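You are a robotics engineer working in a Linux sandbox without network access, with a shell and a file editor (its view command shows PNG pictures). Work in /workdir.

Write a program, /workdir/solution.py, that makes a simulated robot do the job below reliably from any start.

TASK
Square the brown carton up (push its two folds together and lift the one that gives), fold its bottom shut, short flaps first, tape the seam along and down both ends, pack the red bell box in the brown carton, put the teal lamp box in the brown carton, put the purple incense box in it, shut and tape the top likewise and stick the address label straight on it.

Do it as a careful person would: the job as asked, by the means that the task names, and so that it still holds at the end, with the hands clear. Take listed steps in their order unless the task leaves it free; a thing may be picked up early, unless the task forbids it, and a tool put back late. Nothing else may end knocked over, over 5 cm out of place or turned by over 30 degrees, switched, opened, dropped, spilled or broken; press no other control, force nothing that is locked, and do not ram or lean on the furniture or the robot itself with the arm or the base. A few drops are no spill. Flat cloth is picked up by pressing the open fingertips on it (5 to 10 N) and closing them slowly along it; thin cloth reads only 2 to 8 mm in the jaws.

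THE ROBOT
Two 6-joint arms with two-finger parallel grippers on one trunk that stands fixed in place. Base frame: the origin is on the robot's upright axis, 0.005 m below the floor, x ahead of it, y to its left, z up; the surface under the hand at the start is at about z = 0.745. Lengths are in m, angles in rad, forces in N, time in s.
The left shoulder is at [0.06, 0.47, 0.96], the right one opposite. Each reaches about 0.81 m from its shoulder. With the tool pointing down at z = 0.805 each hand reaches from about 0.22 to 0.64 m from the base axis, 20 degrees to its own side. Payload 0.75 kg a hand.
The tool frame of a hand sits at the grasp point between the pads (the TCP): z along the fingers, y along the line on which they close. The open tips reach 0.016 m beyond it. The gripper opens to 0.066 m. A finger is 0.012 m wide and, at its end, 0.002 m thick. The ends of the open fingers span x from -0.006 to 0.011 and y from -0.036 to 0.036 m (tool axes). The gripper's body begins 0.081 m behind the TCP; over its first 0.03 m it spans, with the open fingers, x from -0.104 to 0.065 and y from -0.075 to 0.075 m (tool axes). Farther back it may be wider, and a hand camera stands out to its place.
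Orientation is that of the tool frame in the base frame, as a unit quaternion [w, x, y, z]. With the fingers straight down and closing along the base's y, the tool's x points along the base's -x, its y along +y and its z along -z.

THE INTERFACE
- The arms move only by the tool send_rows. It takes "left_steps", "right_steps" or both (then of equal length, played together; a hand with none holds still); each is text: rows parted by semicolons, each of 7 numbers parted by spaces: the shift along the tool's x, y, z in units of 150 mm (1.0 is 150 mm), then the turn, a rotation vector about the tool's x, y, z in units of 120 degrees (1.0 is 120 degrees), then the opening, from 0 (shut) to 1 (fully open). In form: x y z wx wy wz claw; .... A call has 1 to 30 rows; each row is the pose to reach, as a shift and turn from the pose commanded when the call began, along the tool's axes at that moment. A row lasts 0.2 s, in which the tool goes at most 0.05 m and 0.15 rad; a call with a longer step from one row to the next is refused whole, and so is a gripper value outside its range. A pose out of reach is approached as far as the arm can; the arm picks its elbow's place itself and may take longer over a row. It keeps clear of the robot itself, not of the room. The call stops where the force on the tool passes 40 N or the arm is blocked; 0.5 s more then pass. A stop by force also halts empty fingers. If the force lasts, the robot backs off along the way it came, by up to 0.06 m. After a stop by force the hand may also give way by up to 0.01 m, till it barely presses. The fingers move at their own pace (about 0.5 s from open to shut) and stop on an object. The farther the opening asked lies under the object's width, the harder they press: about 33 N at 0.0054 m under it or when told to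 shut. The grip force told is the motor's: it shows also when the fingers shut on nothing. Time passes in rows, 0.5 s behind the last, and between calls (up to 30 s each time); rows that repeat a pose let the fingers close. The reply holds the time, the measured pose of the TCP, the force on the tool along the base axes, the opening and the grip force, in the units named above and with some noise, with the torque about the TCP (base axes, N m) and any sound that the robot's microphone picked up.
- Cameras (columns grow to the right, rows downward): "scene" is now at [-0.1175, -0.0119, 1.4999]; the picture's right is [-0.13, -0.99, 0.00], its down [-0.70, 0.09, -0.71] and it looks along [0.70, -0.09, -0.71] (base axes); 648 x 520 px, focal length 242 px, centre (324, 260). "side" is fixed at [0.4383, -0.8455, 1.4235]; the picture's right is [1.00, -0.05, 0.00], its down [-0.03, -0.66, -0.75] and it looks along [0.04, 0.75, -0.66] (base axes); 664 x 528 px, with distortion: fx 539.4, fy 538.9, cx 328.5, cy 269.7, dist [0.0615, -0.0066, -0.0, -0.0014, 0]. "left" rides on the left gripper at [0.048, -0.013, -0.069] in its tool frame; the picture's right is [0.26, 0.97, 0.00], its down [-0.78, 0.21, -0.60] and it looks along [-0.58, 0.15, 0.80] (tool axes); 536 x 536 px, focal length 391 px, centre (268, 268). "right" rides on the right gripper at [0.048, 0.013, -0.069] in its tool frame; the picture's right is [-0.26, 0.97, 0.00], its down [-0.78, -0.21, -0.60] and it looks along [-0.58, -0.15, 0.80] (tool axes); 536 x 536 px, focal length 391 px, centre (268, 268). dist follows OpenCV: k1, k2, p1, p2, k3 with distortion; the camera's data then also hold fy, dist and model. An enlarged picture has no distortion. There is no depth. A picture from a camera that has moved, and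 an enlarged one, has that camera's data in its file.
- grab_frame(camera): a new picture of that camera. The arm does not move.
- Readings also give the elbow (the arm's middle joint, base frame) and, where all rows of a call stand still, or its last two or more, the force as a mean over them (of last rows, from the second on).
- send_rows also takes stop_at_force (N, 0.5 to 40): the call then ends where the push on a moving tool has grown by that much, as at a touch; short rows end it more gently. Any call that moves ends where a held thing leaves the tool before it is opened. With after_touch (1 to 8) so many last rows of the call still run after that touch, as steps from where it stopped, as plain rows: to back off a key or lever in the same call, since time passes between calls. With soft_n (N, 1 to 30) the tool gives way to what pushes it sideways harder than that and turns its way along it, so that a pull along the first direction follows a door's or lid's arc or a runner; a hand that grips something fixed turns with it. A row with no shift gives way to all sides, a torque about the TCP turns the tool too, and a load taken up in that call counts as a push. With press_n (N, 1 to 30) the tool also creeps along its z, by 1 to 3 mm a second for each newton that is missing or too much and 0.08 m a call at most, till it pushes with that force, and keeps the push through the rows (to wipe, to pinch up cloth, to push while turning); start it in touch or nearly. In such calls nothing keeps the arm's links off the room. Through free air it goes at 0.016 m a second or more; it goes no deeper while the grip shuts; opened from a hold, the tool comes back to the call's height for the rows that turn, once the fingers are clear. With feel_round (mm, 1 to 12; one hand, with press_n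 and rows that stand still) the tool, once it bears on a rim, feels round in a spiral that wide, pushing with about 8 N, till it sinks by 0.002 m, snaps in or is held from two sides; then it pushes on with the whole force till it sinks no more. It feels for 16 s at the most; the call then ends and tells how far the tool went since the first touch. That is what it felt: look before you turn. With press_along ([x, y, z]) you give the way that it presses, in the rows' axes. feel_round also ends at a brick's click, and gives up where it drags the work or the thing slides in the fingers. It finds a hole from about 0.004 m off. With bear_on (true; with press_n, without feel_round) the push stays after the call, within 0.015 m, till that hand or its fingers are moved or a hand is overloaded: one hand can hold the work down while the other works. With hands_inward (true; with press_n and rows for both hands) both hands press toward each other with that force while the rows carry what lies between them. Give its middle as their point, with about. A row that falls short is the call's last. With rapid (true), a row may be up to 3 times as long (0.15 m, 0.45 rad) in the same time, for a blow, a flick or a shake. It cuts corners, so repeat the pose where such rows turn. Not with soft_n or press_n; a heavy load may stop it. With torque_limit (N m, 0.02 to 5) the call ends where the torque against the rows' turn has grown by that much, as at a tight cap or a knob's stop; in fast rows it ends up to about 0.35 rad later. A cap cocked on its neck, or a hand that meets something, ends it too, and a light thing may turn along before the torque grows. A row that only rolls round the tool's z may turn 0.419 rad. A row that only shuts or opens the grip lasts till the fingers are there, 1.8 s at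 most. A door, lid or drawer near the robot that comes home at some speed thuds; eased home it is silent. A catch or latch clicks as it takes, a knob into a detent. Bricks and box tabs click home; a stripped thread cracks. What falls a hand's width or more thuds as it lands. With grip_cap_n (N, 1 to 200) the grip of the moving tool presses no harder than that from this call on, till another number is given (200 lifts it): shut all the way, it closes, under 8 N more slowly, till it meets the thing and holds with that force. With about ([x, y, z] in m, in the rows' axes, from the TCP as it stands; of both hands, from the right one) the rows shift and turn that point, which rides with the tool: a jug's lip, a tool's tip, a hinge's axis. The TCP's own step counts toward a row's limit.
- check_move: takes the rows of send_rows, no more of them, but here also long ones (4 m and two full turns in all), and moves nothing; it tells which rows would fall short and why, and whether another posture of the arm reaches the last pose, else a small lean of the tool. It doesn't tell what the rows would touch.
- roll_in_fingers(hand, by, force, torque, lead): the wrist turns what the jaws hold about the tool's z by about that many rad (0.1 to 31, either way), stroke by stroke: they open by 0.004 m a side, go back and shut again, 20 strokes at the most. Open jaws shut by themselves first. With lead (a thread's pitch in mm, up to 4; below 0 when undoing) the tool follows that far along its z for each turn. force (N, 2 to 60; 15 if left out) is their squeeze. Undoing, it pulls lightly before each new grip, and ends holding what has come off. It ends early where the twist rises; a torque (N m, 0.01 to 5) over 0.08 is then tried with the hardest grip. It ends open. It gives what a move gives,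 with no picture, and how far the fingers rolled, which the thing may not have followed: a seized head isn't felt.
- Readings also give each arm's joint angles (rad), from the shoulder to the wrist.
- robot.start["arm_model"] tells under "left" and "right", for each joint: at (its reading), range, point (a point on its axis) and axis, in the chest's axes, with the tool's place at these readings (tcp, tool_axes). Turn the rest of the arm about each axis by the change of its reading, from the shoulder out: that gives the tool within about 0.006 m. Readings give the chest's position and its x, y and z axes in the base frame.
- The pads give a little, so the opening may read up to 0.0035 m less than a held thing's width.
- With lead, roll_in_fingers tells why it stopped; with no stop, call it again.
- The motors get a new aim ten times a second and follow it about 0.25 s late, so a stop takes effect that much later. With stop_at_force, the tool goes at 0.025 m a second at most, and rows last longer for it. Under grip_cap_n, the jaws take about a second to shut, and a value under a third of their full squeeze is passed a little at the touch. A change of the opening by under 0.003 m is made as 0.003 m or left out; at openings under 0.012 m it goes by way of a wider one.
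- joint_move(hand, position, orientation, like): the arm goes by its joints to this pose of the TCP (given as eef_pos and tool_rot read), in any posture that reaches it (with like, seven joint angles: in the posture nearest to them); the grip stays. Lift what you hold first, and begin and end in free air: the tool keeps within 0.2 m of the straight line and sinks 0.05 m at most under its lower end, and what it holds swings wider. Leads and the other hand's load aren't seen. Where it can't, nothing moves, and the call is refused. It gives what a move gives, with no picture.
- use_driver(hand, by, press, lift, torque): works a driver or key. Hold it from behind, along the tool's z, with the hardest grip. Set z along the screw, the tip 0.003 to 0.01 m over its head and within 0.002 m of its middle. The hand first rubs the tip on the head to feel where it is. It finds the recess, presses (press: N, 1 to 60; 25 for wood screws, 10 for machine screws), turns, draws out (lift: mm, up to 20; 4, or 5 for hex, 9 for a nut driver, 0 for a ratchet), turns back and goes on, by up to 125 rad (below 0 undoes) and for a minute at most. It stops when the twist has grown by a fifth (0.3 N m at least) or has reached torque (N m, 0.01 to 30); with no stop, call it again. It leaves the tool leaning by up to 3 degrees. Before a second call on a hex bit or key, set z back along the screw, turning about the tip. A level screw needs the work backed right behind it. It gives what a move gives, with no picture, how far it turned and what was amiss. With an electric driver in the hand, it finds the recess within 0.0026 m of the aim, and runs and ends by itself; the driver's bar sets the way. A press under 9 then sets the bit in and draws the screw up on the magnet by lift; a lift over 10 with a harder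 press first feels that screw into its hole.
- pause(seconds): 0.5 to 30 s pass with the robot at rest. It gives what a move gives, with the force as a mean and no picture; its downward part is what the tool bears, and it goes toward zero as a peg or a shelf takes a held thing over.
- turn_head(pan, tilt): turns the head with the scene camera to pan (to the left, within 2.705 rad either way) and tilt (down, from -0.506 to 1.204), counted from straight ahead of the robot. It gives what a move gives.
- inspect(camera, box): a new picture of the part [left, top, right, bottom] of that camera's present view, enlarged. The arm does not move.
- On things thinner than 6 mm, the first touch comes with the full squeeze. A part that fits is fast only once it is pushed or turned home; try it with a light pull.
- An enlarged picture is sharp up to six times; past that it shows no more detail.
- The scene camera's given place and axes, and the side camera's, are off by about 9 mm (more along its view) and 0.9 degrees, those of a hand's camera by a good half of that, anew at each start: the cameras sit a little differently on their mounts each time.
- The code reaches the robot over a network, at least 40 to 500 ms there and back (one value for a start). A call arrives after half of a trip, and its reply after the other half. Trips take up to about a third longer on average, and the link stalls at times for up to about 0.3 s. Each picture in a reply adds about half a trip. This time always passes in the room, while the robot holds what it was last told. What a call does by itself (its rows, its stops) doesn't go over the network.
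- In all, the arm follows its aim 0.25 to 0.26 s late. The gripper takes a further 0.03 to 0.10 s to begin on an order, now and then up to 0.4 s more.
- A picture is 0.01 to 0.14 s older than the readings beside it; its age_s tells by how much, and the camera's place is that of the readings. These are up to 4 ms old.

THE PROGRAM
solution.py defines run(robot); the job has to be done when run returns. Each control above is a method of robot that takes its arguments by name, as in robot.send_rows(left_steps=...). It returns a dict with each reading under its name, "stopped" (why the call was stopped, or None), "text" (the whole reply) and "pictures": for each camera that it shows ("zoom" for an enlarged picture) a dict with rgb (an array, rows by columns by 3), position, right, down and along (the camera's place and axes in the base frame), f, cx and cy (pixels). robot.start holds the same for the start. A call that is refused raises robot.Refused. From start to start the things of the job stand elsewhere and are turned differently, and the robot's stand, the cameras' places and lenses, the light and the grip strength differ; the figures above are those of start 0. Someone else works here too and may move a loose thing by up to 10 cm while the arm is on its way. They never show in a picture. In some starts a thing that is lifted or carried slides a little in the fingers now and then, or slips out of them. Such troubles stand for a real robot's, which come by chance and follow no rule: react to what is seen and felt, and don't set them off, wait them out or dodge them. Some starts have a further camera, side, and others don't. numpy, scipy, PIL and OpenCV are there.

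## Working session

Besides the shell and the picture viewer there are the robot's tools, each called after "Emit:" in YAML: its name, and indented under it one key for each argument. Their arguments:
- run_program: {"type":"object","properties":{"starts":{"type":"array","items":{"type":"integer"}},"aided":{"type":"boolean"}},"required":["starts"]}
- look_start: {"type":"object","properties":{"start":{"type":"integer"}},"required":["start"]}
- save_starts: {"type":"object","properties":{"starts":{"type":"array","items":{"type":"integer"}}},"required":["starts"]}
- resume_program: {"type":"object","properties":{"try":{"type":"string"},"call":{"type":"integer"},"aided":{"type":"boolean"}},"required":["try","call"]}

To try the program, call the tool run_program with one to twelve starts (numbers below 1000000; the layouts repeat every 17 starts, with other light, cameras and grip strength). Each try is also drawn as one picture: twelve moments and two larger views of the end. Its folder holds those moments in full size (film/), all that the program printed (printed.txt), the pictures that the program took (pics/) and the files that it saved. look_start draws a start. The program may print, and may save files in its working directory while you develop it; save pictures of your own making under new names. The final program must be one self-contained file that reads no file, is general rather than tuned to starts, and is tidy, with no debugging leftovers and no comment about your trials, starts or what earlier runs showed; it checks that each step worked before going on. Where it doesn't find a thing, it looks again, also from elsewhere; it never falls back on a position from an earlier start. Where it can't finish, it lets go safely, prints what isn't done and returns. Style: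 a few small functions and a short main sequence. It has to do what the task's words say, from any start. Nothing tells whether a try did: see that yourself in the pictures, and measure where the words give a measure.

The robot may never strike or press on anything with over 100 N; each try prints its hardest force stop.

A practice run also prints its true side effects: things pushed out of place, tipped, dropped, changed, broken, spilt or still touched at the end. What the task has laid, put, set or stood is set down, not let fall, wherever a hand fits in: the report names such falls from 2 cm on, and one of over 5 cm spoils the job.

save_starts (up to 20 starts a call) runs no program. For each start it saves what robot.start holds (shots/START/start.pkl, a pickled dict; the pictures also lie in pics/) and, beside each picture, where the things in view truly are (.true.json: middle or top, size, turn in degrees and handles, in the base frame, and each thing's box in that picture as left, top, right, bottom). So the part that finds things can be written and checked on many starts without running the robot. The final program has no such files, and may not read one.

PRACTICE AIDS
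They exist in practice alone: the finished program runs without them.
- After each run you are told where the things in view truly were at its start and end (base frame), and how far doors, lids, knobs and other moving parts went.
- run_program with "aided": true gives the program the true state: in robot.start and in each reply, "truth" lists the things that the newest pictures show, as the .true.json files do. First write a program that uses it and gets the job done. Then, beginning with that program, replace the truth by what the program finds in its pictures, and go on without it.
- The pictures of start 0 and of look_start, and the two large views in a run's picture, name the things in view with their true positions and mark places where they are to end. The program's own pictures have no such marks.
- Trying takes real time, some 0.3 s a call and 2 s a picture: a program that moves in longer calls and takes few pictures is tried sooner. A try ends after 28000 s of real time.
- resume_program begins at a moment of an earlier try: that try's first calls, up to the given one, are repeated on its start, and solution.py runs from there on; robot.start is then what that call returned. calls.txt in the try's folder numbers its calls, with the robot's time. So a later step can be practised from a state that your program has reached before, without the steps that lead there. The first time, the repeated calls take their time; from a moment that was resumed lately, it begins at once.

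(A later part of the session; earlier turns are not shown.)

```bash
cd /workdir && cat dev/stages.py
```

```text
from sight import *

# ---------------------------------------------------------------- the table

def find_item(body, item, guess, reach=0.11, yaw=45):
    """An item's place and height."""
    heights = [(height,) for height in dict.fromkeys(item.size[::-1]) if height < 0.1]
    return body.find(item.name, partial(item_shape, item), guess, reach, yaw, heights, item.hue)


def find_flat(body, guess):
    return body.find("flat carton", flat_shape, guess, 0.11, 30)


def find_gun(body, guess):
    return body.find("tape gun", gun_shape, guess, 0.11, 30)


def find_lying(body, guess, angles):
    body.mat, body.angle = body.find("lying carton", partial(lying_shape, lower=body.lower), guess, 0.05, 12,
                                     [(angle,) for angle in angles])
    body.work = lying_shape(body.mat, body.angle, body.lower)


def find_standing(body, guess, upper, angles=(90,)):
    body.top, body.angle = body.find("standing carton", partial(carton_shape, upper=upper, lower=body.lower), guess, 0.03, 9,
                                     [(angle,) for angle in angles])
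    body.work = carton_shape(body.top, body.angle, upper, body.lower)
    return body.top


def approach(body, find, found, hover):
    """Bring the hands over a thing, and again if it has been moved meanwhile."""
    for _ in range(4):
        hover(*found)
        before, found = found[0], find(found[0])
        if norm(found[0].p - before.p) < 0.008 and norm(found[0].u - before.u) < 0.1:
            return found
    raise Failed("a thing does not stay where it is")


def survey(body):
    """Find the things on the table, and calibrate the arms and cameras on the flat carton."""
    body.blocks["table"] = BASE.block((0.2, -1, 0), (1.2, 1, 0.86))
    for arm in body.arms:
        body.park(arm)
    lamp, _ = find_item(body, ITEMS[1], Place(np.array([0.5, 0.05, 0.745 + BOARD]), rot(Z, -90)), 0.25)
    board, = body.find("order board", board_shape, lamp.shifted(-0.05, -0.044, -BOARD), 0.05, 12)
    mat, = find_flat(body, board.shifted(0.275, -0.035))
    body.blocks["beyond"] = board.block((0.1, 0.36, 0), (0.7, 0.6, 0.35))
    body.mat, body.lower = calibrate(body, mat), OPEN
    find_order(body, Place(np.r_[board.p[:2], body.mat.p[2]], board.R))
    body.gun, = find_gun(body, body.board.shifted(body.mat.within(board).p[0] + 0.43, -0.11, BOARD + 0.028, 90))
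    body.blocks.update(table=body.board.block((-0.5, -0.2, -0.5), (1, 0.6, -0.011)), gun=gun_block(body.gun))
    body.work = flat_shape(body.mat)


def find_order(body, guess):
    """Find the order board with the label feeder and the items on it."""
    body.blocks = {name: block for name, block in body.blocks.items() if name not in ("feeder", *ITEMS)}
    body.board, = body.find("order board", board_shape, guess, 0.05, 6)
    body.blocks.update(board=board_shape(body.board)[0], feeder=body.board.block((-0.06, -0.155, 0), (0.06, -0.011, 0.087)))
    for item in ITEMS:
        body.blocks[item], = item_shape(item, *find_item(body, item, body.board.shifted(0, 0.08, BOARD)))


def gun_block(gun):
    return gun.block((-0.06, -0.045, -0.04), (0.247, 0.085, 0.029))


def has_room(body, top):
    """Whether the carton would stand on the table between the two boards."""
    corners = np.array([top.at(u, v) for u in (-END, END) for v in (-SIDE, SIDE)])
    u, v, _ = ((corners - body.board.p) @ body.board.R).T
    return 0.108 < u.min() and u.max() < body.gun.within(body.board).p[0] - 0.112 and v.min() > -0.22 and corners[:, 0].min() > 0.2


def spots(body, height):
    """Places for the standing carton's opening, slantwise before the robot, where both hands reach round it best."""
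    for u, v, heading in sorted(itertools.product((0.27, 0.295, 0.32), (-0.09, -0.065, -0.04, -0.01), (-68, -64, -72, -60, -76)),
                                key=lambda spot: spot[0] + abs(spot[1] + 0.06) + abs(spot[2] + 67) / 200):
        spot = Place(body.board.at(u, v, height), rot(Z, heading))
        if has_room(body, spot):
            yield spot


# ---------------------------------------------------------------- squaring and turning the carton

def at_folds(mat, stance, angle, shift, lean, force, gap=0.0):
    """The left hand's rear fingertip as a stop level with the low fold's crease, the shut right hand's flank over the other fold."""
    (height, tilt, head_start, least_lean), down, flank = stance, frame(-Z, -mat.u), min(10 + 0.3 * angle, 42)
    low = mat.at(shift and max(head_start + shift, 0), -min(0.035, tilt / 800)) - (LONG + 0.003) * mat.u
    slid = max(0, 0.041 - 0.053 / np.tan(np.radians(angle))) if force else 0.088 * (angle > 45)
    span = (2 * LONG + 0.007 + slid) * mat.u + rot(mat.v, -angle) @ mat.u * 2 * WIDE + CARD * Z
    below = rot(mat.v, -flank) @ Z * np.clip(angle / 4000, 0.007, 0.022)
    return (tips(low + (tilt / 10000 + height * (angle < 20)) * Z, rot(mat.v, -max(lean, least_lean)) @ rot(mat.u, tilt) @ down, 1, 0.004,
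                 (0.5 * force * mat.u - 2 * Z) * (angle > 8), finger=1),
            tips(low + span - below + gap * mat.u, rot(mat.v, 23 - flank) @ down, 0, 0.004, -force * unit(span)))


def push_open(body, stance, force):
    """Push the folds together and lead the one that gives up and over, since the card springs half way back."""
    rows = [(2, 0, 14, 0, 0.012), (2, 0, 14, 0), (2, 0, 14, 5), (2, 0, 14, 10), (3, 0, 14, 14), (8, 0, 14, force),
            (12, 0.005, 21, force), (18, 0.013, 27, 0.85 * force), (25, 0.025, 35, 14), (35, 0.035, 44, 10)]

    def hover(mat):
        for arm, way in zip(body.arms, at_folds(mat, stance, *rows[0])):
            body.enter(arm, [way.moved(0.04 * Z), way])

    def follow(rows):
        body.together(at_folds(body.mat, stance, *row) for row in rows)

    body.mat, = approach(body, partial(find_flat, body), [body.mat], hover)
    follow(rows[:6])
    follow(rows[6:])
    if body.robot and norm(body.left.pose.at(0, JAWS / 2, 0.016) - body.right.pose.at(0, 0, 0.016)) > 0.408:
        return follow([(*row[:3], 7) for row in rows[:3:-1]] + rows[:1])
    follow([(45, 0.045, 54, 7)] + [(angle, 0.045, 54, 4) for angle in range(52, 140, 10)])
    body.wait(8)
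    body.go(body.right, *[at_folds(body.mat, stance, angle, 0.045, 54, 0, 0.003)[1] for angle in range(132, 80, -10)])
    body.together([(body.left.goal.moved(0.1 * Z - 0.02 * body.mat.u, STEADY), body.right.goal.moved(0.07 * (Z + body.mat.u), SLOW))])
    body.park(body.left)
    find_lying(body, body.mat.shifted(0.13 + stance[2], 0), (78, 60, 66, 72, 84, 90))


def square(body):
    body.angle = 0
    for force, height in [(21, 0.003), (25, 0.0045), (28, 0.002)]:
        if not body.angle:
            stances = itertools.product([height], range(0, 40, 7), (0, 0.01, -0.015, -0.03, -0.045), (0, 20))
            body.best(partial(push_open, force=force), stances)
    body.check(body.angle > 55, "the carton does not open")


def stand_up(body, plan):
    """Pinch the lying carton's upper wall over its flap, and stand the carton on its far end."""
    (goal, offset, sidle), arm, lying = plan, body.right, mouth(body.mat, body.angle)

    def on_wall(top, grip, sidle=min(sidle, 0)):
        return tips(top.at(offset, WIDE * np.sin(np.radians(body.angle)) + CARD / 2, -0.009),
                    rot(top.v, -sidle) @ frame(-top.R[:, 2], -top.v), grip, SLOW)

    ahead, stood = on_wall(lying, 1, sidle), on_wall(goal, 0)
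    lifted, over = on_wall(lying, 0).moved(0.04 * Z, SLOW), stood.moved(0.03 * Z, STEADY)
    middle = Way(*[part[0] for part in between(lifted, over, 2)[:2]], 0).moved(0.07 * Z, STEADY)
    ways = [ahead.moved(0.012 * Z - 0.12 * ahead.R[:, 2]), ahead.moved(-0.03 * ahead.R[:, 2], STEADY), on_wall(lying, 1), lifted,
            middle, over, stood, Way(stood.p - 0.115 * stood.R[:, 2] - 0.015 * goal.v, rot(goal.u, 15) @ stood.R, 1, STEADY)]
    body.enter(arm, ways)
    body.go(arm, *ways)
    body.work = carton_shape(goal, body.angle, OPEN, body.lower)
    body.park(arm)
    find_standing(body, goal, OPEN, body.angle + np.array([0, -6, 6, 12]))


def stand_at(body, goal):
    body.best(stand_up, itertools.product([goal], (0, 0.05, -0.05), (15, 30, -15, 45, -30)))


def shear(body, spot, peak=150):
    """Pull the long flaps past each other and back, so that the standing carton rests square at a spot."""
    def on_flaps(top, angle, grip, height=0.0):
        far = WIDE * rot(Z, angle) @ X + [-0.07, CARD / 2, 0]
        return [tips(top.at(*arm.side * far[:2], FLAP - 0.016 + height), aimed(arm.side * top.u, 46 - 4 * arm.side), grip, SLOW) for arm in body.arms]

    def skewed(angles):
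        return [on_flaps(spot.shifted(-WIDE * np.cos(np.radians(angle)), 0), angle, 0) for angle in angles]

    there = [on_flaps(body.top, body.angle, 0.5, 0.045), on_flaps(body.top, body.angle, 0.5), *skewed(np.linspace(90, peak, 7))]
    for arm, ways in zip(body.arms, zip(*there)):
        body.enter(arm, list(ways))
    body.together(there)
    body.wait(10)
    body.together([*skewed(np.linspace(peak, 90, 7)), on_flaps(spot, 90, 0.4, 0.05)])
    find_standing(body, spot, OPEN, (90, 84, 96))


def set_square(body):
    """Stand the opened carton bottom up where both hands can work on it, with square corners."""
    def work_at(double, spot):
        stand_at(double, spot.shifted(0.02, 0.005))
        shear(double, spot)
        seal(double)

    spot = body.choose(work_at, spots(body, 2 * HALF + FLAP))
    stand_at(body, spot.shifted(0.02, 0.005))
    for attempt in range(3):
        shear(body, spot, np.clip(135 + 1.5 * (90 - body.angle) + 10 * attempt, 0, 155) if body.angle < 88 else 88)
        if abs(body.angle - 89.5) < 2.5:
            return
    raise Failed("the carton does not stay square")


def tip_over(body, mat):
    """Clamp the carton between its ends and lay it on its far side, so that its open end faces the robot."""
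    top = body.top

    def clamp(pivot, angle, gap, force):
        return (tips(pivot.at(-END - 0.002 - gap, 0), aimed(pivot.u, 10), 0, SLOW, force * pivot.u),
                tips(pivot.at(END + 0.002 + gap, 0), rot(pivot.u, -angle) @ aimed(-pivot.u, 10), 1, SLOW, -force * pivot.u))

    first, last = top.shifted(0, -0.05, -HALF), mat.shifted(0, 0, SIDE + 0.051)
    change = last.within(first)
    ways = [clamp(first.shifted(0, 0, 0.08), 0, 0.03, 0), clamp(first, 0, 0.015, 0), clamp(first, 0, 0, 0), clamp(first, 0, 0, 12)]
    for share in np.linspace(0, 1, 7):
        pivot = first.nudged(share * np.r_[change.p, rotvec(change.R)]).shifted(0, 0, 0.015 + 0.057 * np.sin(np.pi * share))
        ways.append(clamp(pivot, 90 * share, 0, 12))
    ways += [clamp(last, 90, 0, 12), clamp(last, 90, 0.02, 0), clamp(last.shifted(0, 0, 0.1), 90, 0.03, 0)]
    for arm, own in zip(body.arms, zip(*ways)):
        body.enter(arm, list(own))
    body.together(ways)
    body.lower, body.work = SHUT, lying_shape(mat, 90, SHUT)
    body.park(body.left)
    find_lying(body, mat, (90,))


def turn_upright(body):
    """Turn the carton over and stand it to the right of the spot where it will be shut."""
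    def work_at(double, spot):
        double.top, double.lower, double.spot = spot.shifted(ASIDE, 0), SHUT, spot
        double.park(double.right)
        for step in (pack, seal, stick_label):
            step(double)

    def turn_by(body, mat):
        tip_over(body, mat)
        stand_at(body, body.spot.shifted(ASIDE, 0))

    find_order(body, body.board)
    body.spot = body.choose(work_at, (spot for spot in spots(body, 2 * HALF + CARD / 2) if has_room(body, spot.shifted(ASIDE, 0))))
    body.best(turn_by, [body.board.shifted(u, v, 0, yaw) for v, u, yaw in itertools.product((0, -0.04, 0.04), (0.32, 0.28), (10, 0, 20))])


# ---------------------------------------------------------------- flaps

def fold_short(body, top):
    """Push both short flaps down against each other. The left hand stays on its flap."""
    ways = {}
    for arm in body.arms:
        inward = arm.side * top.u
        ways[arm] = [tips(top.at(-arm.side * END, 0, -0.004) + rot(arm.side * top.v, angle) @ (radius * Z - gap * inward),
                          aimed(inward, pitch), 1, SLOW)
                     for angle, radius, gap, pitch in [(0, 0.075, 0.03, 40), (0, 0.068, 0.004, 40), (20, 0.068, 0.004, 45),
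                                                       (45, 0.066, 0.004, 50), (70, 0.062, 0.004, 55), (98, 0.052, 0.004, 60)]]
        body.enter(arm, ways[arm])
    body.move(ways)
    body.wait(5)
    body.go(body.left, tips(top.at(-0.078, -0.04, -0.01), aimed(top.u, 48), 0, SLOW))
    body.go(body.right, body.right.goal.moved(0.05 * Z + 0.02 * top.u, STEADY))


def overbend(body, top):
    """Squeeze the right short flap against its wall, so that it springs back no farther than level."""
    arm, astride = body.right, tips(top.at(0.1125, 0.035, -0.039), rot(top.u, 20) @ frame(-Z, -top.u), 0.8, SLOW)
    body.go(arm, astride.moved(0.1 * Z), astride)
    body.open(arm, 0.36)
    body.wait(10)
    body.go(arm, astride.moved(0.09 * Z, SLOW), astride.moved(0.13 * Z + 0.08 * top.u))


def fold_long(body, top, arm, pitch, angle):
    """Pinch the near (left hand) or far (right hand) long flap by its end and fold it."""
    def on_flap(angle, grip, out=0.095):
        fold = rot(-arm.side * top.u, angle)
        return tips(top.at(-arm.side * out, -arm.side * SIDE) + fold @ (0.062 * Z), fold @ aimed(arm.side * top.u, pitch), grip, SLOW)

    ways = [on_flap(0, 0.5, 0.15), on_flap(0, 0.5)] + [on_flap(part, 0) for part in np.linspace(0, angle, 5)[1:]]
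    body.enter(arm, ways)
    body.go(arm, *ways)
    return on_flap


def fold_flaps(body):
    """Fold the short flaps, then the long ones. In the end the open left hand presses both long flaps shut."""
    left, right, low = body.left, body.right, body.lower == SHUT
    fold_short(body, body.top)
    overbend(body, body.top)
    top = find_standing(body, body.top, (0, None, 0, None))
    on_far = body.best(lambda body, pitch: fold_long(body, top, body.right, pitch, 80), (38, 30, 46, 54))
    body.work = carton_shape(top, 90, (0, 90, 80, 90), body.lower)
    body.go(left, left.goal.moved(0.04 * Z - 0.06 * top.u, STEADY))
    angle = 70 if low else 78
    on_near = fold_long(body, top, left, 23 if low else 18, angle)
    body.wait(8)
    body.go(left, on_near(0.8 * angle, 0), on_near(0.58 * angle, 0), on_near(0.58 * angle, 0.5, 0.15))
    body.work = carton_shape(top, 90, (45, 90, 80, 90), body.lower)
    ways = [tips(top.at(-0.065, v, height), aimed(top.u, 24), 1, SLOW, -force * Z)
            for v, height, force in [(-0.018, 0.09, 0), (-0.016, 0.045, 0), (0, 0.022, 0), (0, 0.006, 10)]]
    body.enter(left, ways)
    body.go(left, *ways[:3])
    body.go(right, on_far(73, 0), on_far(73, 0.25, 0.16))
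    body.go(left, ways[3])
    find_standing(body, top, (90, None, 90, None))


# ---------------------------------------------------------------- tape

WALL, TWISTS = END + ROLLER_RADIUS, (0, 6, -6, 12, -12)
GUN_BALLS = np.array([[-0.045, 0, 0, 0.02], [0.02, 0, 0, 0.02], [0.17, -0.015, 0, 0.034], [0.21, -0.02, 0, 0.034]]
                     + [[*ROLL + 0.022 * rot(Z, angle) @ X, 0.032] for angle in range(0, 360, 60)])


def carry(arm, gun):
    """Note how the gun sits in the tool's axes."""
    arm.gun, arm.weight = gun, 4.0
    arm.load = np.column_stack([gun.p + GUN_BALLS[:, :3] @ gun.R.T, GUN_BALLS[:, 3]])


def held_gun(droop):
    R = rot(Y, -droop) @ np.diag([1.0, -1, -1])
    return Place(np.array([0.003, 0, 0.012]) - R @ [0.035, 0, -0.008], R)


def on_handle(gun, twist, grip):
    return tips(gun.at(0.035, 0, -0.012), rot(Z, twist) @ aimed(-gun.u, 90), grip, SLOW)


def lift_gun(body, twist):
    arm = body.right

    def hover(gun):
        grasp = on_handle(gun, twist, 0.8)
        body.enter(arm, [grasp.moved(0.06 * Z), grasp])

    gun, = approach(body, partial(find_gun, body), [body.gun], hover)
    del body.blocks["gun"]
    body.go(arm, on_handle(gun, twist, 0.8), on_handle(gun, twist, 0))
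    carry(arm, held_gun(0))
    body.go(arm, arm.goal.moved(0.06 * Z, SLOW), arm.goal.moved(0.2 * Z, STEADY))
    carry(arm, held_gun(25))


def take_gun(body):
    """Take the gun by its handle and let it swing in a light grip till it hangs nose down."""
    arm = body.right
    body.best(lift_gun, TWISTS)
    body.enter(arm, [tips(np.r_[body.top.at(0.25, 0)[:2], 1.15], aimed(body.top.v, -10), 0)])
    body.send({arm: [arm.aim] * 10}, grip_cap_n=8)
    body.send({arm: [arm.aim] * 5}, grip_cap_n=200)
    body.check(arm.width > 0.012, "the tape gun is not in the hand")
    side, = body.find("tape gun in the hand", lambda side: gun_shape(side.turned(X, -90)),
                      (arm.pose @ held_gun(-10)).turned(X, 90), 0.02, 12)
    carry(arm, side.turned(X, -90).within(arm.pose))


def rolling(body, u, height, swing, push=(0, 0), pace=0.004):
    """The roller in the seam's plane, with the gun's nose swung toward the carton's right end."""
    top, gun = body.top, body.right.gun
    R = rot(top.v, -swing) @ frame(-top.v, top.u) @ gun.R.T
    return Way(top.at(u, 0, height + CARD / 2) - R @ gun.at(*ROLLER), R, 0, pace, push[0] * top.u + push[1] * Z)


def draw_tape(body, part, rips, *rows):
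    """Roll along a part of the carton and listen for the tape that is drawn off the roll."""
    body.heard = []
    body.go(body.right, *[rolling(body, *row) for row in rows])
    body.check(body.heard.count("rip") >= rips, f"no tape was drawn along the {part}")


def tape_left_end(body, stance):
    """The left hand presses on the far flap, clear of the gun, while the roller goes down the left end."""
    (u, yaw, pitch), top = stance, body.top
    press = tips(top.at(u, 0.066, 0.004), aimed(rot(Z, -yaw) @ top.u, pitch) @ rot(Z, -30), 0, SLOW, -13 * Z)
    above = press.moved(0.03 * Z + 0.01 * (top.v - top.u))
    body.enter(body.left, [above, press])
    body.go(body.left, press)
    draw_tape(body, "left end", 2, (-WALL, -0.003, 66, (8, 0)), (-WALL, -0.046, 66, (8, 0)), (-WALL - 0.012, -0.04, 66))
    body.go(body.left, above)
    body.park(body.left)


def lay_tape(body):
    """Lay one strip up the right end, along the seam and down the left end, while the left hand holds the flaps."""
    left, right = body.arms
    body.go(right, rolling(body, 0.22, 0.04, -20, pace=FAST), rolling(body, WALL + 0.02, -0.04, -63, pace=STEADY))
    draw_tape(body, "right end", 2, (WALL, -0.046, -63), (WALL, -0.046, -63, (-8, 0)), (WALL, -0.004, -67, (-8, 0)),
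              (WALL + 0.005, 0.02, -60))
    draw_tape(body, "seam", 4, (0.118, 0.022, -8, (0, 0), STEADY), (0.118, ROLLER_RADIUS, -8, (0, -9)), (0, ROLLER_RADIUS, -8, (0, -9)))
    body.go(left, left.goal.moved(0.04 * Z - 0.03 * body.top.u))
    body.park(left)
    draw_tape(body, "seam", 4, (-0.118, ROLLER_RADIUS, -8, (0, -9)), (-END, 0.022, 0), (-WALL, 0.022, 35, (0, 0), STEADY),
              (-WALL - 0.008, 0.002, 66, (0, 0), STEADY))
    body.best(tape_left_end, itertools.product((-0.07, -0.085), (35, 43, 27), (38, 30)))
    body.go(right, rolling(body, -WALL - 0.04, 0.02, 30, pace=STEADY), rolling(body, -WALL - 0.04, 0.09, 0, pace=STEADY))


def lower_gun(body, twist):
    arm, grasp = body.right, on_handle(body.gun, twist, 0)
    body.enter(arm, [grasp.moved(0.2 * Z), grasp])
    arm.load = np.zeros((0, 4))
    body.go(arm, grasp.moved(0.08 * Z, STEADY), grasp)
    arm.weight = 0.0
    body.go(arm, grasp._replace(grip=0.8).moved(0.1 * Z, STEADY))


def return_gun(body):
    carry(body.right, held_gun(25))
    body.best(lower_gun, TWISTS)
    body.gun, = find_gun(body, body.gun)
    body.blocks["gun"] = gun_block(body.gun)
    find_standing(body, body.top, (90, None, 90, None))


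def seal(body):
    for step in (fold_flaps, take_gun, lay_tape, return_gun):
        step(body)


# ---------------------------------------------------------------- packing

ASIDE = 0.13


def pick(body, arm, item, guess, grasps, further):
    """Take an item by the best of some grasps (quarter turn, twist, pitch) and go on through further waypoints."""
    def plan(found, grasp):
        (place, height), (quarter, twist, pitch) = found, grasp
        length, width, _ = 2 * item_shape(item, *found)[0][2]
        bite = Place(np.array([(0.025 - length / 2) * bool(twist), 0, 0.85 * height - 0.011]), np.eye(3))
        held = place.turned(Z, quarter * (length == width)) @ bite
        way = tips(held.p, rot(Z, twist) @ aimed(arm.side * held.u, pitch), 1, SLOW)
        return [way.moved(0.05 * Z), way, *further(way._replace(grip=0), bite, pitch, height)]

    def follow(body, ways):
        body.enter(getattr(body, arm.name), ways)
        body.go(getattr(body, arm.name), *ways)

    def hover(*found):
        chosen[:] = body.choose(lambda double, grasp: follow(double, plan(found, grasp)), grasps)
        body.enter(arm, plan(found, chosen))

    find, chosen = partial(find_item, body, item), []
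    ways = plan(approach(body, find, find(guess), hover), chosen)
    body.go(arm, *ways[:2])
    body.open(arm, 0, 12)
    body.check(arm.width > 0.025, f"the {item.name} is not in the hand")
    body.go(arm, *ways[2:])


def pass_on(body, item, relay):
    """The left hand brings an item from the board to where the right hand reaches it."""
    def further(grasp, bite, pitch, _):
        down = tips((relay @ bite).p, aimed(relay.u, pitch), 0, SLOW)
        return [grasp.moved(0.09 * Z, STEADY), down.moved(0.1 * Z, STEADY), down, down._replace(grip=1).moved(0.06 * Z, STEADY)]

    middle, axes, half = body.blocks.pop(item)
    pick(body, body.left, item, Place(middle - half[2] * Z, axes), list(itertools.product((0, 90), (0, 15, 28, 38), (60, 50, 42, 35))), further)
    body.park(body.left)


def put_in(body, item, relay):
    """The right hand sets an item down in the carton, leaning so that the item comes to stand near a long wall."""
    top = body.top

    def further(grasp, bite, pitch, height):
        R = rot(top.u, item.lean) @ aimed(-top.u, pitch)
        down = tips(top.at(item.slot, 0.104 * R[:, 2] @ top.v + 0.004 * np.sign(item.lean), bite.p[2] + 0.017 - 2 * HALF), R, 0, SLOW)
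        free = down._replace(grip=min(1, (2 * item_shape(item, top, height)[0][2][1] + 0.009) / JAWS))
        return [grasp.moved(0.21 * Z, STEADY), down.moved(0.2 * Z, STEADY), down.moved(0.04 * Z, STEADY), down,
                free.moved(0.05 * Z, SLOW), free.moved(0.17 * Z, STEADY)]

    pick(body, body.right, item, relay, [(0, 0, 66), (0, 0, 70), (0, 0, 62)], further)
    body.park(body.right)


def relay_place(body):
    return body.top.shifted(-0.235, 0, body.board.p[2] - body.top.p[2])


def push_home(body):
    """Push the carton by its right end to the spot where both hands can work on it."""
    ways = [tips(top.at(END + gap, 0, -0.014), aimed(-top.u, 38), 1, SLOW)
            for top, gap in [(body.top, 0.02), (body.top, 0.005), (body.spot, 0.001), (body.spot, 0.04)]]
    body.enter(body.right, ways)
    body.go(body.right, *ways)
    find_standing(body, body.spot, OPEN)


def pack(body):
    for item in ITEMS:
        pass_on(body, item, relay_place(body))
        put_in(body, item, relay_place(body))
        find_standing(body, body.top, OPEN)
    push_home(body)


# ---------------------------------------------------------------- label

def stick_label(body):
    """Peel the label off by its free end, lay it along the near flap and dab it down from its far end on."""
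    left, right, top = body.left, body.right, body.top
    feeder = body.blocks.pop("feeder")
    label, = body.find("address label", label_shape, body.board.shifted(0, -0.096, 0.087), 0.05, 15)
    grasp = tips(label.at(0, -0.044), aimed(label.v, 50) @ rot(Z, 90), 0.3, SLOW)
    flap, held = top.shifted(0, -SIDE / 2, 0.002), grasp._replace(grip=0)
    ways = [grasp.moved(-0.06 * grasp.R[:, 2]), grasp]
    ways += [held.moved(up * Z + ahead * label.v, 0.004) for up, ahead in [(0.02, 0), (0.05, 0.01), (0.08, 0.025), (0.15, 0.05)]]
    ways += [tips(flap.at(u, 0, height), aimed(top.u, 40) @ rot(Z, 90), 0, SLOW)
             for u, height in [(-0.015, 0.13), (-0.015, 0.08), (-0.037, 0.045), (-0.05, 0.022)]]
    body.work = [*body.work, feeder]
    body.enter(left, ways)
    body.go(left, *ways)

    def dabs(*places):
        pressed = [tips(flap.at(u, 0), aimed(-top.u, 60), 0.5, SLOW, -8 * Z) for u in places]
        return [way for dab in pressed for way in (dab.moved(0.015 * Z, STEADY), dab, dab.moved(0.015 * Z, STEADY))]

    ways = dabs(0.048, 0.032, 0.016, 0, -0.016, -0.032, -0.048)
    body.enter(right, [ways[0].moved(0.04 * Z), *ways])
    body.go(right, *ways[:8])
    body.open(left, 0.15)
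    body.go(left, left.goal.moved(-0.03 * top.u, 0.004), left.goal.moved(0.06 * (Z - top.u)))
    body.park(left)
    body.go(right, *ways[8:], ways[-1].moved(0.05 * Z))
    body.park(right)
```

```bash
cd /workdir && cat dev/core.py
```

```text
import copy
import itertools
import re
from contextlib import suppress
from functools import partial
from typing import NamedTuple

import cv2
import numpy as np
from scipy.optimize import least_squares
from scipy.spatial.transform import Rotation

X, Y, Z = np.eye(3)


class Failed(Exception):
    """A step of the job could not be done."""


# ---------------------------------------------------------------- geometry

def norm(v):
    return np.linalg.norm(v, axis=-1)


def unit(v):
    return np.asarray(v, float) / norm(v)[..., None]


def turn(vector):
    vector = np.array(vector, float)
    return Rotation.from_rotvec(vector.reshape(-1, 3)).as_matrix().reshape(*vector.shape, 3)


def rot(axis, degrees):
    return turn(unit(axis) * np.radians(degrees))


def rotvec(R):
    return Rotation.from_matrix(R).as_rotvec()


def frame(z, y):
    """Tool axes with the fingers along z that close along y."""
    z = unit(z)
    y = unit(y - z * (y @ z))
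    return np.column_stack([np.cross(y, z), y, z])


def aimed(direction, pitch):
    """Tool axes that point along a level direction, pitch degrees downward, with level jaws."""
    side = np.cross(Z, direction)
    return rot(side, pitch) @ frame(direction, side)


class Place(NamedTuple):
    """Where a thing is. For things on the table u points to the right and v away from the robot."""
    p: np.ndarray
    R: np.ndarray
    u = property(lambda self: self.R[:, 0])
    v = property(lambda self: self.R[:, 1])

    def at(self, u, v, w=0.0):
        return self.p + self.R @ [u, v, w]

    def shifted(self, u, v, w=0.0, yaw=0.0):
        return Place(self.at(u, v, w), self.R @ rot(Z, yaw))

    def turned(self, axis, degrees):
        return Place(self.p, self.R @ rot(axis, degrees))

    def nudged(self, change):
        """This place shifted and turned (by a rotation vector) along its own axes."""
        return Place(self.at(*change[:3]), self.R @ turn(change[3:]))

    def __matmul__(self, inner):
        return Place(self.at(*inner.p), self.R @ inner.R)

    def within(self, outer):
        return Place((self.p - outer.p) @ outer.R, outer.R.T @ self.R)

    def block(self, low, high):
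        """The block that spans low to high in this place's axes."""
        return self.at(*np.add(low, high) / 2), self.R, np.subtract(high, low) / 2


BASE = Place(np.zeros(3), np.eye(3))


def clearance(centres, radii, blocks):
    """The least gap between balls (by rows of a path) and blocks."""
    middles, axes, halves = map(np.array, zip(*blocks))
    outside = np.abs(np.einsum("nkbi,bij->nkbj", centres[:, :, None] - middles, axes)) - halves
    gaps = norm(np.maximum(outside, 0)) + np.minimum(outside.max(axis=-1), 0)
    return (gaps - radii[:, None]).min(axis=(1, 2))


# ---------------------------------------------------------------- arms

UPPER, FORE, HAND = np.array([0.06, 0, 0.3]), 0.3, 0.1997
TOOL = np.array([[0, 0, 1], [0, 1, 0], [-1, 0, 0.0]])
LOWEST = np.array([-3.054, -1.815, 0.035, -3.054, -1.832, -3.054])
HIGHEST = np.array([3.054, 1.221, 3.106, 3.054, 2.199, 3.054])
NEAREST, FARTHEST = 0.135, 0.599
PARKED = np.array([0.2, -0.2, 1.6, 0, 1.1, 0])
JAWS = 0.066
FAST, STEADY, SLOW = 0.025, 0.012, 0.006
# A joint comes to rest off its command by its sag (linear in the levers of elbow,
# wrist, hand and camera) and by its friction, which grows with that sag.
SAG = np.array([[0, 0, 0, 0], [0.0334, -0.0033, 0.0276, -0.0035], [0, -0.0027, 0.028, -0.0077],
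                [0, 0, 0.0728, 0.0118], [0, 0, 0.0233, 0.0118], [0, 0, 0, 0.025]])
BIAS = np.array([0, 0.0078, -0.0025, 0, 0, 0])
FRICTION = np.array([0.0028, 0.0107, 0.0053, 0.0032, 0.0043, 0.0038])
LOAD_FRICTION = np.array([0, 0.593, 0.384, 0, 0, 0])
STIFFNESS = np.array([170, 170, 300, 60, 150, 18.0])
# The hand as balls (x, y, z, radius) in the tool's axes: fingers, rail, cameras, wrist.
HAND_BALLS = np.array(
    [[x, side * y, z, r] for x, y, z, r in [(0.003, 0.002, 0.012, 0.005), (0.003, 0.008, -0.012, 0.012),
                                            (-0.008, 0.016, -0.045, 0.013), (0.016, 0.016, -0.045, 0.013),
                                            (-0.008, 0.063, -0.088, 0.014), (0.013, 0.063, -0.088, 0.014),
                                            (0.003, 0.025, -0.095, 0.025)] for side in (1, -1)]
    + [[0.054, 0.015, -0.08, 0.013], [0.054, -0.015, -0.08, 0.013], [-0.08, 0, -0.105, 0.026],
       [-0.045, 0, -0.115, 0.025], [0, 0, -0.135, 0.035], [0, 0, -0.2, 0.04]])


class Way(NamedTuple):
    """A waypoint: true tool pose, opening on the way there, force to press with and metres a row."""
    p: np.ndarray
    R: np.ndarray
    grip: float
    pace: float = FAST
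    push: np.ndarray = np.zeros(3)

    def moved(self, shift, pace=FAST):
        return Way(self.p + shift, self.R, self.grip, pace)


def tips(point, R, grip, pace=FAST, push=np.zeros(3), finger=0):
    """The waypoint that puts the fingertips' middle (or one finger, +1 or -1) on a point."""
    return Way(point - R @ [0.003, finger * grip * JAWS / 2, 0.016], R, grip, pace, push)


def rows_between(a, b):
    return int(np.ceil(max(norm(b.p - a.p) / b.pace, norm(rotvec(a.R.T @ b.R)) / (0.04 + 4 * b.pace), 1e-6)))


def between(a, b, rows):
    """Places, axes and pushes from waypoint a (left out) to b."""
    share = np.arange(1, rows + 1)[:, None] / rows
    return a.p + share * (b.p - a.p), a.R @ turn(share * rotvec(a.R.T @ b.R)), a.push + share * (b.push - a.push)


class Arm:
    """One arm: its true pose, and the commands that bring it to a true pose."""
    shoulder = property(lambda self: self.stand + [0.06, 0.47 * self.side, 0.96])

    def __init__(self, name, reply):
        self.name = name
        self.side = 1 if name == "left" else -1
        self.signs = np.array([-self.side, 1, 1, -self.side, 1, -self.side])
        self.offsets, self.stand = np.zeros(6), np.zeros(3)
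        self.weight, self.load = 0.0, np.zeros((0, 4))
        self.grip = min(1.0, reply[name + "_width"] / JAWS)
        self.read(reply)
        self.halt()

    def read(self, reply):
        w, x, y, z = reply[self.name + "_tool_rot"]
        self.told = Place(self.stand + reply[self.name + "_eef_pos"], Rotation.from_quat([x, y, z, w]).as_matrix())
        self.q = np.delete(reply[self.name + "_joint angles"], 2) * self.signs
        if abs(self.q[4]) > 0.1:
            self.q = self.angles(self.told.p[None], self.told.R[None], self.q)[0]
        self.width = reply[self.name + "_width"]
        self.force = np.array(reply[self.name + "_wrist_force"])

    def halt(self):
        """After a stop the robot's own command is known only roughly."""
        self.aim, self.target, self.unsure = self.told, self.q + self.offsets, True
        self.heading, self.push = np.zeros(6), np.zeros(3)

    @property
    def pose(self):
        return Place(*self.chain(self.q + self.offsets)[:2])

    @property
    def goal(self):
        return Way(*self.chain(self.target)[:2], self.grip, FAST, self.push)

    def chain(self, q):
        """Tool place and axes, each joint's axis, the elbow and the wrist at joint angles q."""
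        q = np.moveaxis(q, -1, 0)[..., None]
        waist = turn(q[0] * Z)
        elbow = self.shoulder + waist @ turn(q[1] * Y) @ UPPER
        fore = waist @ turn((q[1] + q[2] - np.pi / 2) * Y)
        wrist = elbow + FORE * fore[..., 0]
        rolled = fore @ turn(q[3] * X)
        hand = rolled @ turn(q[4] * Y) @ turn(q[5] * X)
        axes = [waist[..., 2], waist[..., 1], waist[..., 1], fore[..., 0], rolled[..., 1], hand[..., 0]]
        return wrist + HAND * hand[..., 0], hand @ TOOL, np.stack(axes, axis=-2), elbow, wrist

    def angles(self, p, R, before):
        """The joint angles along a path of tool poses, going on from the angles before."""
        wrist = p - HAND * R[..., 2] - self.shoulder
        upper, bend = norm(UPPER), np.arctan2(UPPER[0], UPPER[2])
        far = np.clip(norm(wrist), 0.02, upper + FORE - 1e-6)
        waist = np.arctan2(wrist[:, 1], wrist[:, 0])
        lift = np.arctan2(norm(wrist[:, :2]), wrist[:, 2]) - bend
        lift -= np.arccos((upper ** 2 + far ** 2 - FORE ** 2) / (2 * upper * far))
        elbow = np.pi + bend - np.arccos((upper ** 2 + FORE ** 2 - far ** 2) / (2 * upper * FORE))
        M = turn(np.outer(np.pi / 2 - lift - elbow, Y)) @ turn(np.outer(-waist, Z)) @ R @ TOOL.T
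        plain = np.arctan2(M[:, 1, 0], -M[:, 2, 0])
        roll = np.unwrap(np.r_[before[3], plain], period=np.pi)[1:]
        tilt = np.arccos(np.clip(M[:, 0, 0], -1, 1)) * np.cos(roll - plain)
        spin = np.unwrap(np.r_[before[5], np.arctan2(M[:, 0, 1], M[:, 0, 2]) + roll - plain])[1:]
        return np.column_stack([waist, lift, elbow, roll, tilt, spin])

    def room(self, p, R, q):
        """How far a path stays from the ends of the arm's reach and joints, in metres (a radian as 0.1)."""
        reach, motors = norm(p - HAND * R[..., 2] - self.shoulder), q - self.offsets
        jerk = np.abs(np.diff(q, axis=0, prepend=q[:1])).max()
        return min(FARTHEST - reach.max(), reach.min() - NEAREST, 0.1 * (0.9 - jerk),
                   0.1 * np.minimum(motors - LOWEST, HIGHEST - motors).min() - 0.003)

    def posture(self, ways):
        """The joint angles at the first waypoint from which the arm follows them all best."""
        parts = [between(a, b, rows_between(a, b)) for a, b in zip(ways[:1] + ways, ways)]
        p, R, _ = map(np.concatenate, zip(*parts))
        paths = [self.angles(p, R, [0, 0, 0, roll, 0, 0]) for roll in (-np.pi / 2, np.pi / 2)]
        return max(paths, key=lambda q: min(self.room(p, R, q), 0.02) - 0.001 * norm(q[0] - self.target))[0]

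    def balls(self, q, loaded=True):
        """Balls round the hand, its load and the forearm along a joint path."""
        p, R, _, elbow, wrist = self.chain(q)
        balls = np.vstack([HAND_BALLS, self.load[:None if loaded else 0]])
        balls[:8, 1] += np.sign(balls[:8, 1]) * self.grip * JAWS / 2
        forearm = wrist[:, None] + np.linspace(0.2, 1, 5)[:, None] * (elbow - wrist)[:, None]
        return np.hstack([p[:, None] + balls[:, :3] @ R.transpose(0, 2, 1), forearm]), np.r_[balls[:, 3], [0.035] * 5]

    def commands(self, q, push):
        """The poses to ask for so that the true joints follow q and the tool presses with push."""
        p, R, axes, elbow, wrist = self.chain(q)
        shoulder = np.broadcast_to(self.shoulder, p.shape)
        joints = np.stack([shoulder, shoulder, elbow, wrist, wrist, wrist], axis=1)
        levers = [spot[:, None] - joints for spot in (elbow, wrist, wrist + 0.1 * R[..., 2])] + [-0.1 * R[:, None, :, 0]]
        sag = sum(share * np.cross(lever, axes)[..., 2] for share, lever in zip(SAG.T, levers))
        effort = (np.cross(axes, p[:, None] - joints) * (push + self.weight * Z)[:, None]).sum(axis=-1) / STIFFNESS
        headings = []
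        for change in np.diff(q, axis=0, prepend=self.target[None]):
            self.heading = np.clip(self.heading + change / 0.002, -1, 1)
            headings.append(self.heading)
        self.target, self.push = q[-1], push[-1]
        friction = np.array(headings) * (FRICTION + LOAD_FRICTION * np.abs(sag))
        asked = q - self.offsets - sag - BIAS + effort + friction
        self.asked = asked[-1]
        return list(map(Place, *self.chain(asked)[:2]))


class Body:
    """The robot with both arms. Without a robot it only rehearses and notes the room that it had."""
    arms = property(lambda self: (self.left, self.right))

    def __init__(self, robot):
        self.robot = robot
        self.left, self.right = Arm("left", robot.start), Arm("right", robot.start)
        self.blocks = {"platform": BASE.block((-0.5, -0.6, 0), (0.175, 0.6, 0.833)),
                       "mast": BASE.block((-0.3, -0.1, 0), (-0.06, 0.1, 1.6)),
                       "left shoulder": BASE.block((0, 0.41, 0), (0.12, 0.53, 0.98)),
                       "right shoulder": BASE.block((0, -0.53, 0), (0.12, -0.41, 0.98))}
        self.work = []
        self.room, self.heard = np.inf, []

    def call(self, control, **arguments):
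        reply = getattr(self.robot, control)(**arguments)
        self.heard += re.findall(r"\b(?:rip|snap)\b", reply["text"])
        if "left_eef_pos" in reply:
            self.left.read(reply)
            self.right.read(reply)
        return reply

    def check(self, holds, trouble):
        if self.robot and not holds:
            raise Failed(trouble)

    def other(self, arm):
        return self.left if arm is self.right else self.right

    def rehearse(self, step, *arguments):
        """The least room, in metres, that the arms would have in a step; below zero it cannot be done."""
        double = copy.copy(self)
        double.robot, double.room, double.blocks = None, np.inf, dict(self.blocks)
        double.left, double.right = copy.copy(self.left), copy.copy(self.right)
        with suppress(Failed):
            step(double, *arguments)
        return double.room

    def choose(self, step, options):
        """The first of the options that leaves ample room in a step, or else the one that leaves most."""
        best, widest = None, -0.003
        for option in options:
            room = self.rehearse(step, option)
            if room > widest:
                best, widest = option, room
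            if widest > 0.012:
                break
        if best is None:
            self.room = -1
            raise Failed("there is no place where the arms can work")
        return best

    def best(self, step, options):
        return step(self, self.choose(step, options))

    def gaps(self, arm, q, working=False):
        """How far an arm stays from the things and the other arm along a joint path. At work its fingers may touch."""
        centres, radii = arm.balls(q)
        centres, radii, work = (centres[:, 4:], radii[4:], []) if working else (centres, radii, self.work)
        others, sizes = self.other(arm).balls(self.other(arm).target[None])
        apart = norm(centres[:, :, None] - others) - radii[:, None] - sizes
        return np.minimum(apart.min(axis=(1, 2)), clearance(centres, radii, [*self.blocks.values(), *work]))

    def route(self, arm, last):
        """A joint path to the angles last that keeps off the things, the work and the other arm."""
        first, chance = arm.target, np.random.default_rng(0)
        vias = first + np.sort(chance.random((1500, 2, 6)), axis=1) * (last - first)
        vias += chance.normal(size=(1500, 2, 6)) * chance.random((1500, 1, 1)) * [0.4, 0.7, 0.7, 0.2, 0.5, 0]
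        vias = np.clip(vias, LOWEST + 0.2, HIGHEST - 0.2)
        plans = [np.array([first, last])] + [np.array([first, *via, last]) for via in vias]
        ends = self.gaps(arm, plans[0])
        paces = np.array([0.06, 0.06, 0.07, 0.11, 0.11, 0.13])
        best, widest = None, -np.inf
        for plan in sorted(plans, key=lambda plan: norm(np.diff(plan, axis=0) / paces).sum()):
            q = np.vstack([np.linspace(a, b, int(norm((b - a) / paces)) + 2)[1:] for a, b in zip(plan, plan[1:])])
            rows = np.arange(len(q))
            wanted = np.minimum(0.03, np.minimum(ends[0] + 0.003 * rows, ends[1] + 0.003 * rows[::-1]) - 0.002)
            spare = min((self.gaps(arm, q) - wanted).min(), arm.room(*arm.chain(q)[:2], q) + 0.003)
            if spare > widest:
                best, widest = q, spare
            if spare >= 0:
                break
        if widest < -0.015:
            raise Failed(f"the {arm.name} arm finds no free way")
        return best

    def enter(self, arm, ways):
        """Go through free air to the first waypoint, in a posture that suits the others too."""
        last = arm.posture(ways)
        self.open(arm, ways[0].grip)
        self.allow(arm, ways[0].p[None], ways[0].R[None], last[None])
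        self.swing(arm, last)

    def park(self, arm):
        self.swing(arm, PARKED * [-arm.side, 1, 1, 1, 1, 1])

    def swing(self, arm, last):
        if self.robot:
            if arm.unsure:
                self.settle(arm, arm.q - [0, 0.04, 0, 0, 0, 0])
            q = self.route(arm, last)
            self.send({arm: arm.commands(q, np.zeros((len(q), 3)))})
            self.settle(arm, arm.asked)
        arm.target = last

    def settle(self, arm, q):
        """Put the motors at q by a joint move, which leaves their command known."""
        p, R = arm.chain(q)[:2]
        x, y, z, w = Rotation.from_matrix(R).as_quat().tolist()
        self.call("joint_move", hand=arm.name, position=(p - arm.stand).tolist(), orientation=[w, x, y, z],
                  like=np.insert(q * arm.signs, 2, 0).tolist())
        arm.aim, arm.target, arm.unsure = Place(p, R), arm.q + arm.offsets, False

    def allow(self, arm, p, R, q):
        room = arm.room(p, R, q)
        if not self.robot:
            gap = self.gaps(arm, q, working=True).min()
            self.room = room = min(self.room, room, max(gap, gap / 4))
        if room < -0.003:
            raise Failed(f"the {arm.name} hand cannot reach its work")

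    def move(self, ways):
        """Lead the arms together through their lists of waypoints; the jaws change while they stand."""
        parts, last = {arm: [] for arm in ways}, {arm: arm.goal for arm in ways}
        for ends in zip(*ways.values()):
            ends = dict(zip(ways, ends))
            for arm, end in ends.items():
                if end.grip != arm.grip:
                    self.follow(parts)
                    self.open(arm, end.grip)
            rows = max(rows_between(last[arm], ends[arm]) for arm in ways)
            for arm in ways:
                parts[arm].append(between(last[arm], ends[arm], rows))
            last = ends
        self.follow(parts)

    def go(self, arm, *ways):
        self.move({arm: ways})

    def together(self, pairs):
        self.move(dict(zip(self.arms, zip(*pairs))))

    def follow(self, parts):
        commands = {}
        for arm in filter(parts.get, parts):
            p, R, push = map(np.concatenate, zip(*parts[arm]))
            q = arm.angles(p, R, arm.target)
            self.allow(arm, p, R, q)
            commands[arm], parts[arm] = arm.commands(q, push), []
        if commands:
            self.send(commands)

    def open(self, arm, grip, force=200):
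        if grip != arm.grip:
            arm.grip = grip
            self.send({arm: [arm.aim]}, grip_cap_n=force)

    def wait(self, seconds):
        if self.robot:
            self.call("pause", seconds=seconds)

    def send(self, commands, **options):
        """Send the arms' commanded poses, in rows and calls no longer than the robot takes."""
        if not self.robot:
            return
        rows, last = [], [Way(*arm.aim, 0) for arm in commands]
        for poses in zip(*commands.values()):
            ends = [Way(*pose, 0) for pose in poses]
            n = 1 + int(max(max(norm(b.p - a.p) / 0.048, norm(rotvec(a.R.T @ b.R)) / 0.147) for a, b in zip(last, ends)))
            rows += zip(*[map(Place, *between(a, b, n)[:2]) for a, b in zip(last, ends)])
            last = ends
        for first in range(0, len(rows), 30):
            for arm, poses in zip(commands, zip(*rows[first:first + 30])):
                numbers = [np.r_[(p - arm.aim.p) @ arm.aim.R / 0.15, np.degrees(rotvec(arm.aim.R.T @ R)) / 120, arm.grip]
                           for p, R in poses]
                options[arm.name + "_steps"] = ";".join(" ".join(f"{x:.5f}" for x in row) for row in numbers)
                arm.aim = poses[-1]
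            if self.call("send_rows", **options)["stopped"]:
                for arm in commands:
                    arm.halt()
                if len(rows) > 1:
                    raise Failed("a hand was stopped on its way")
```

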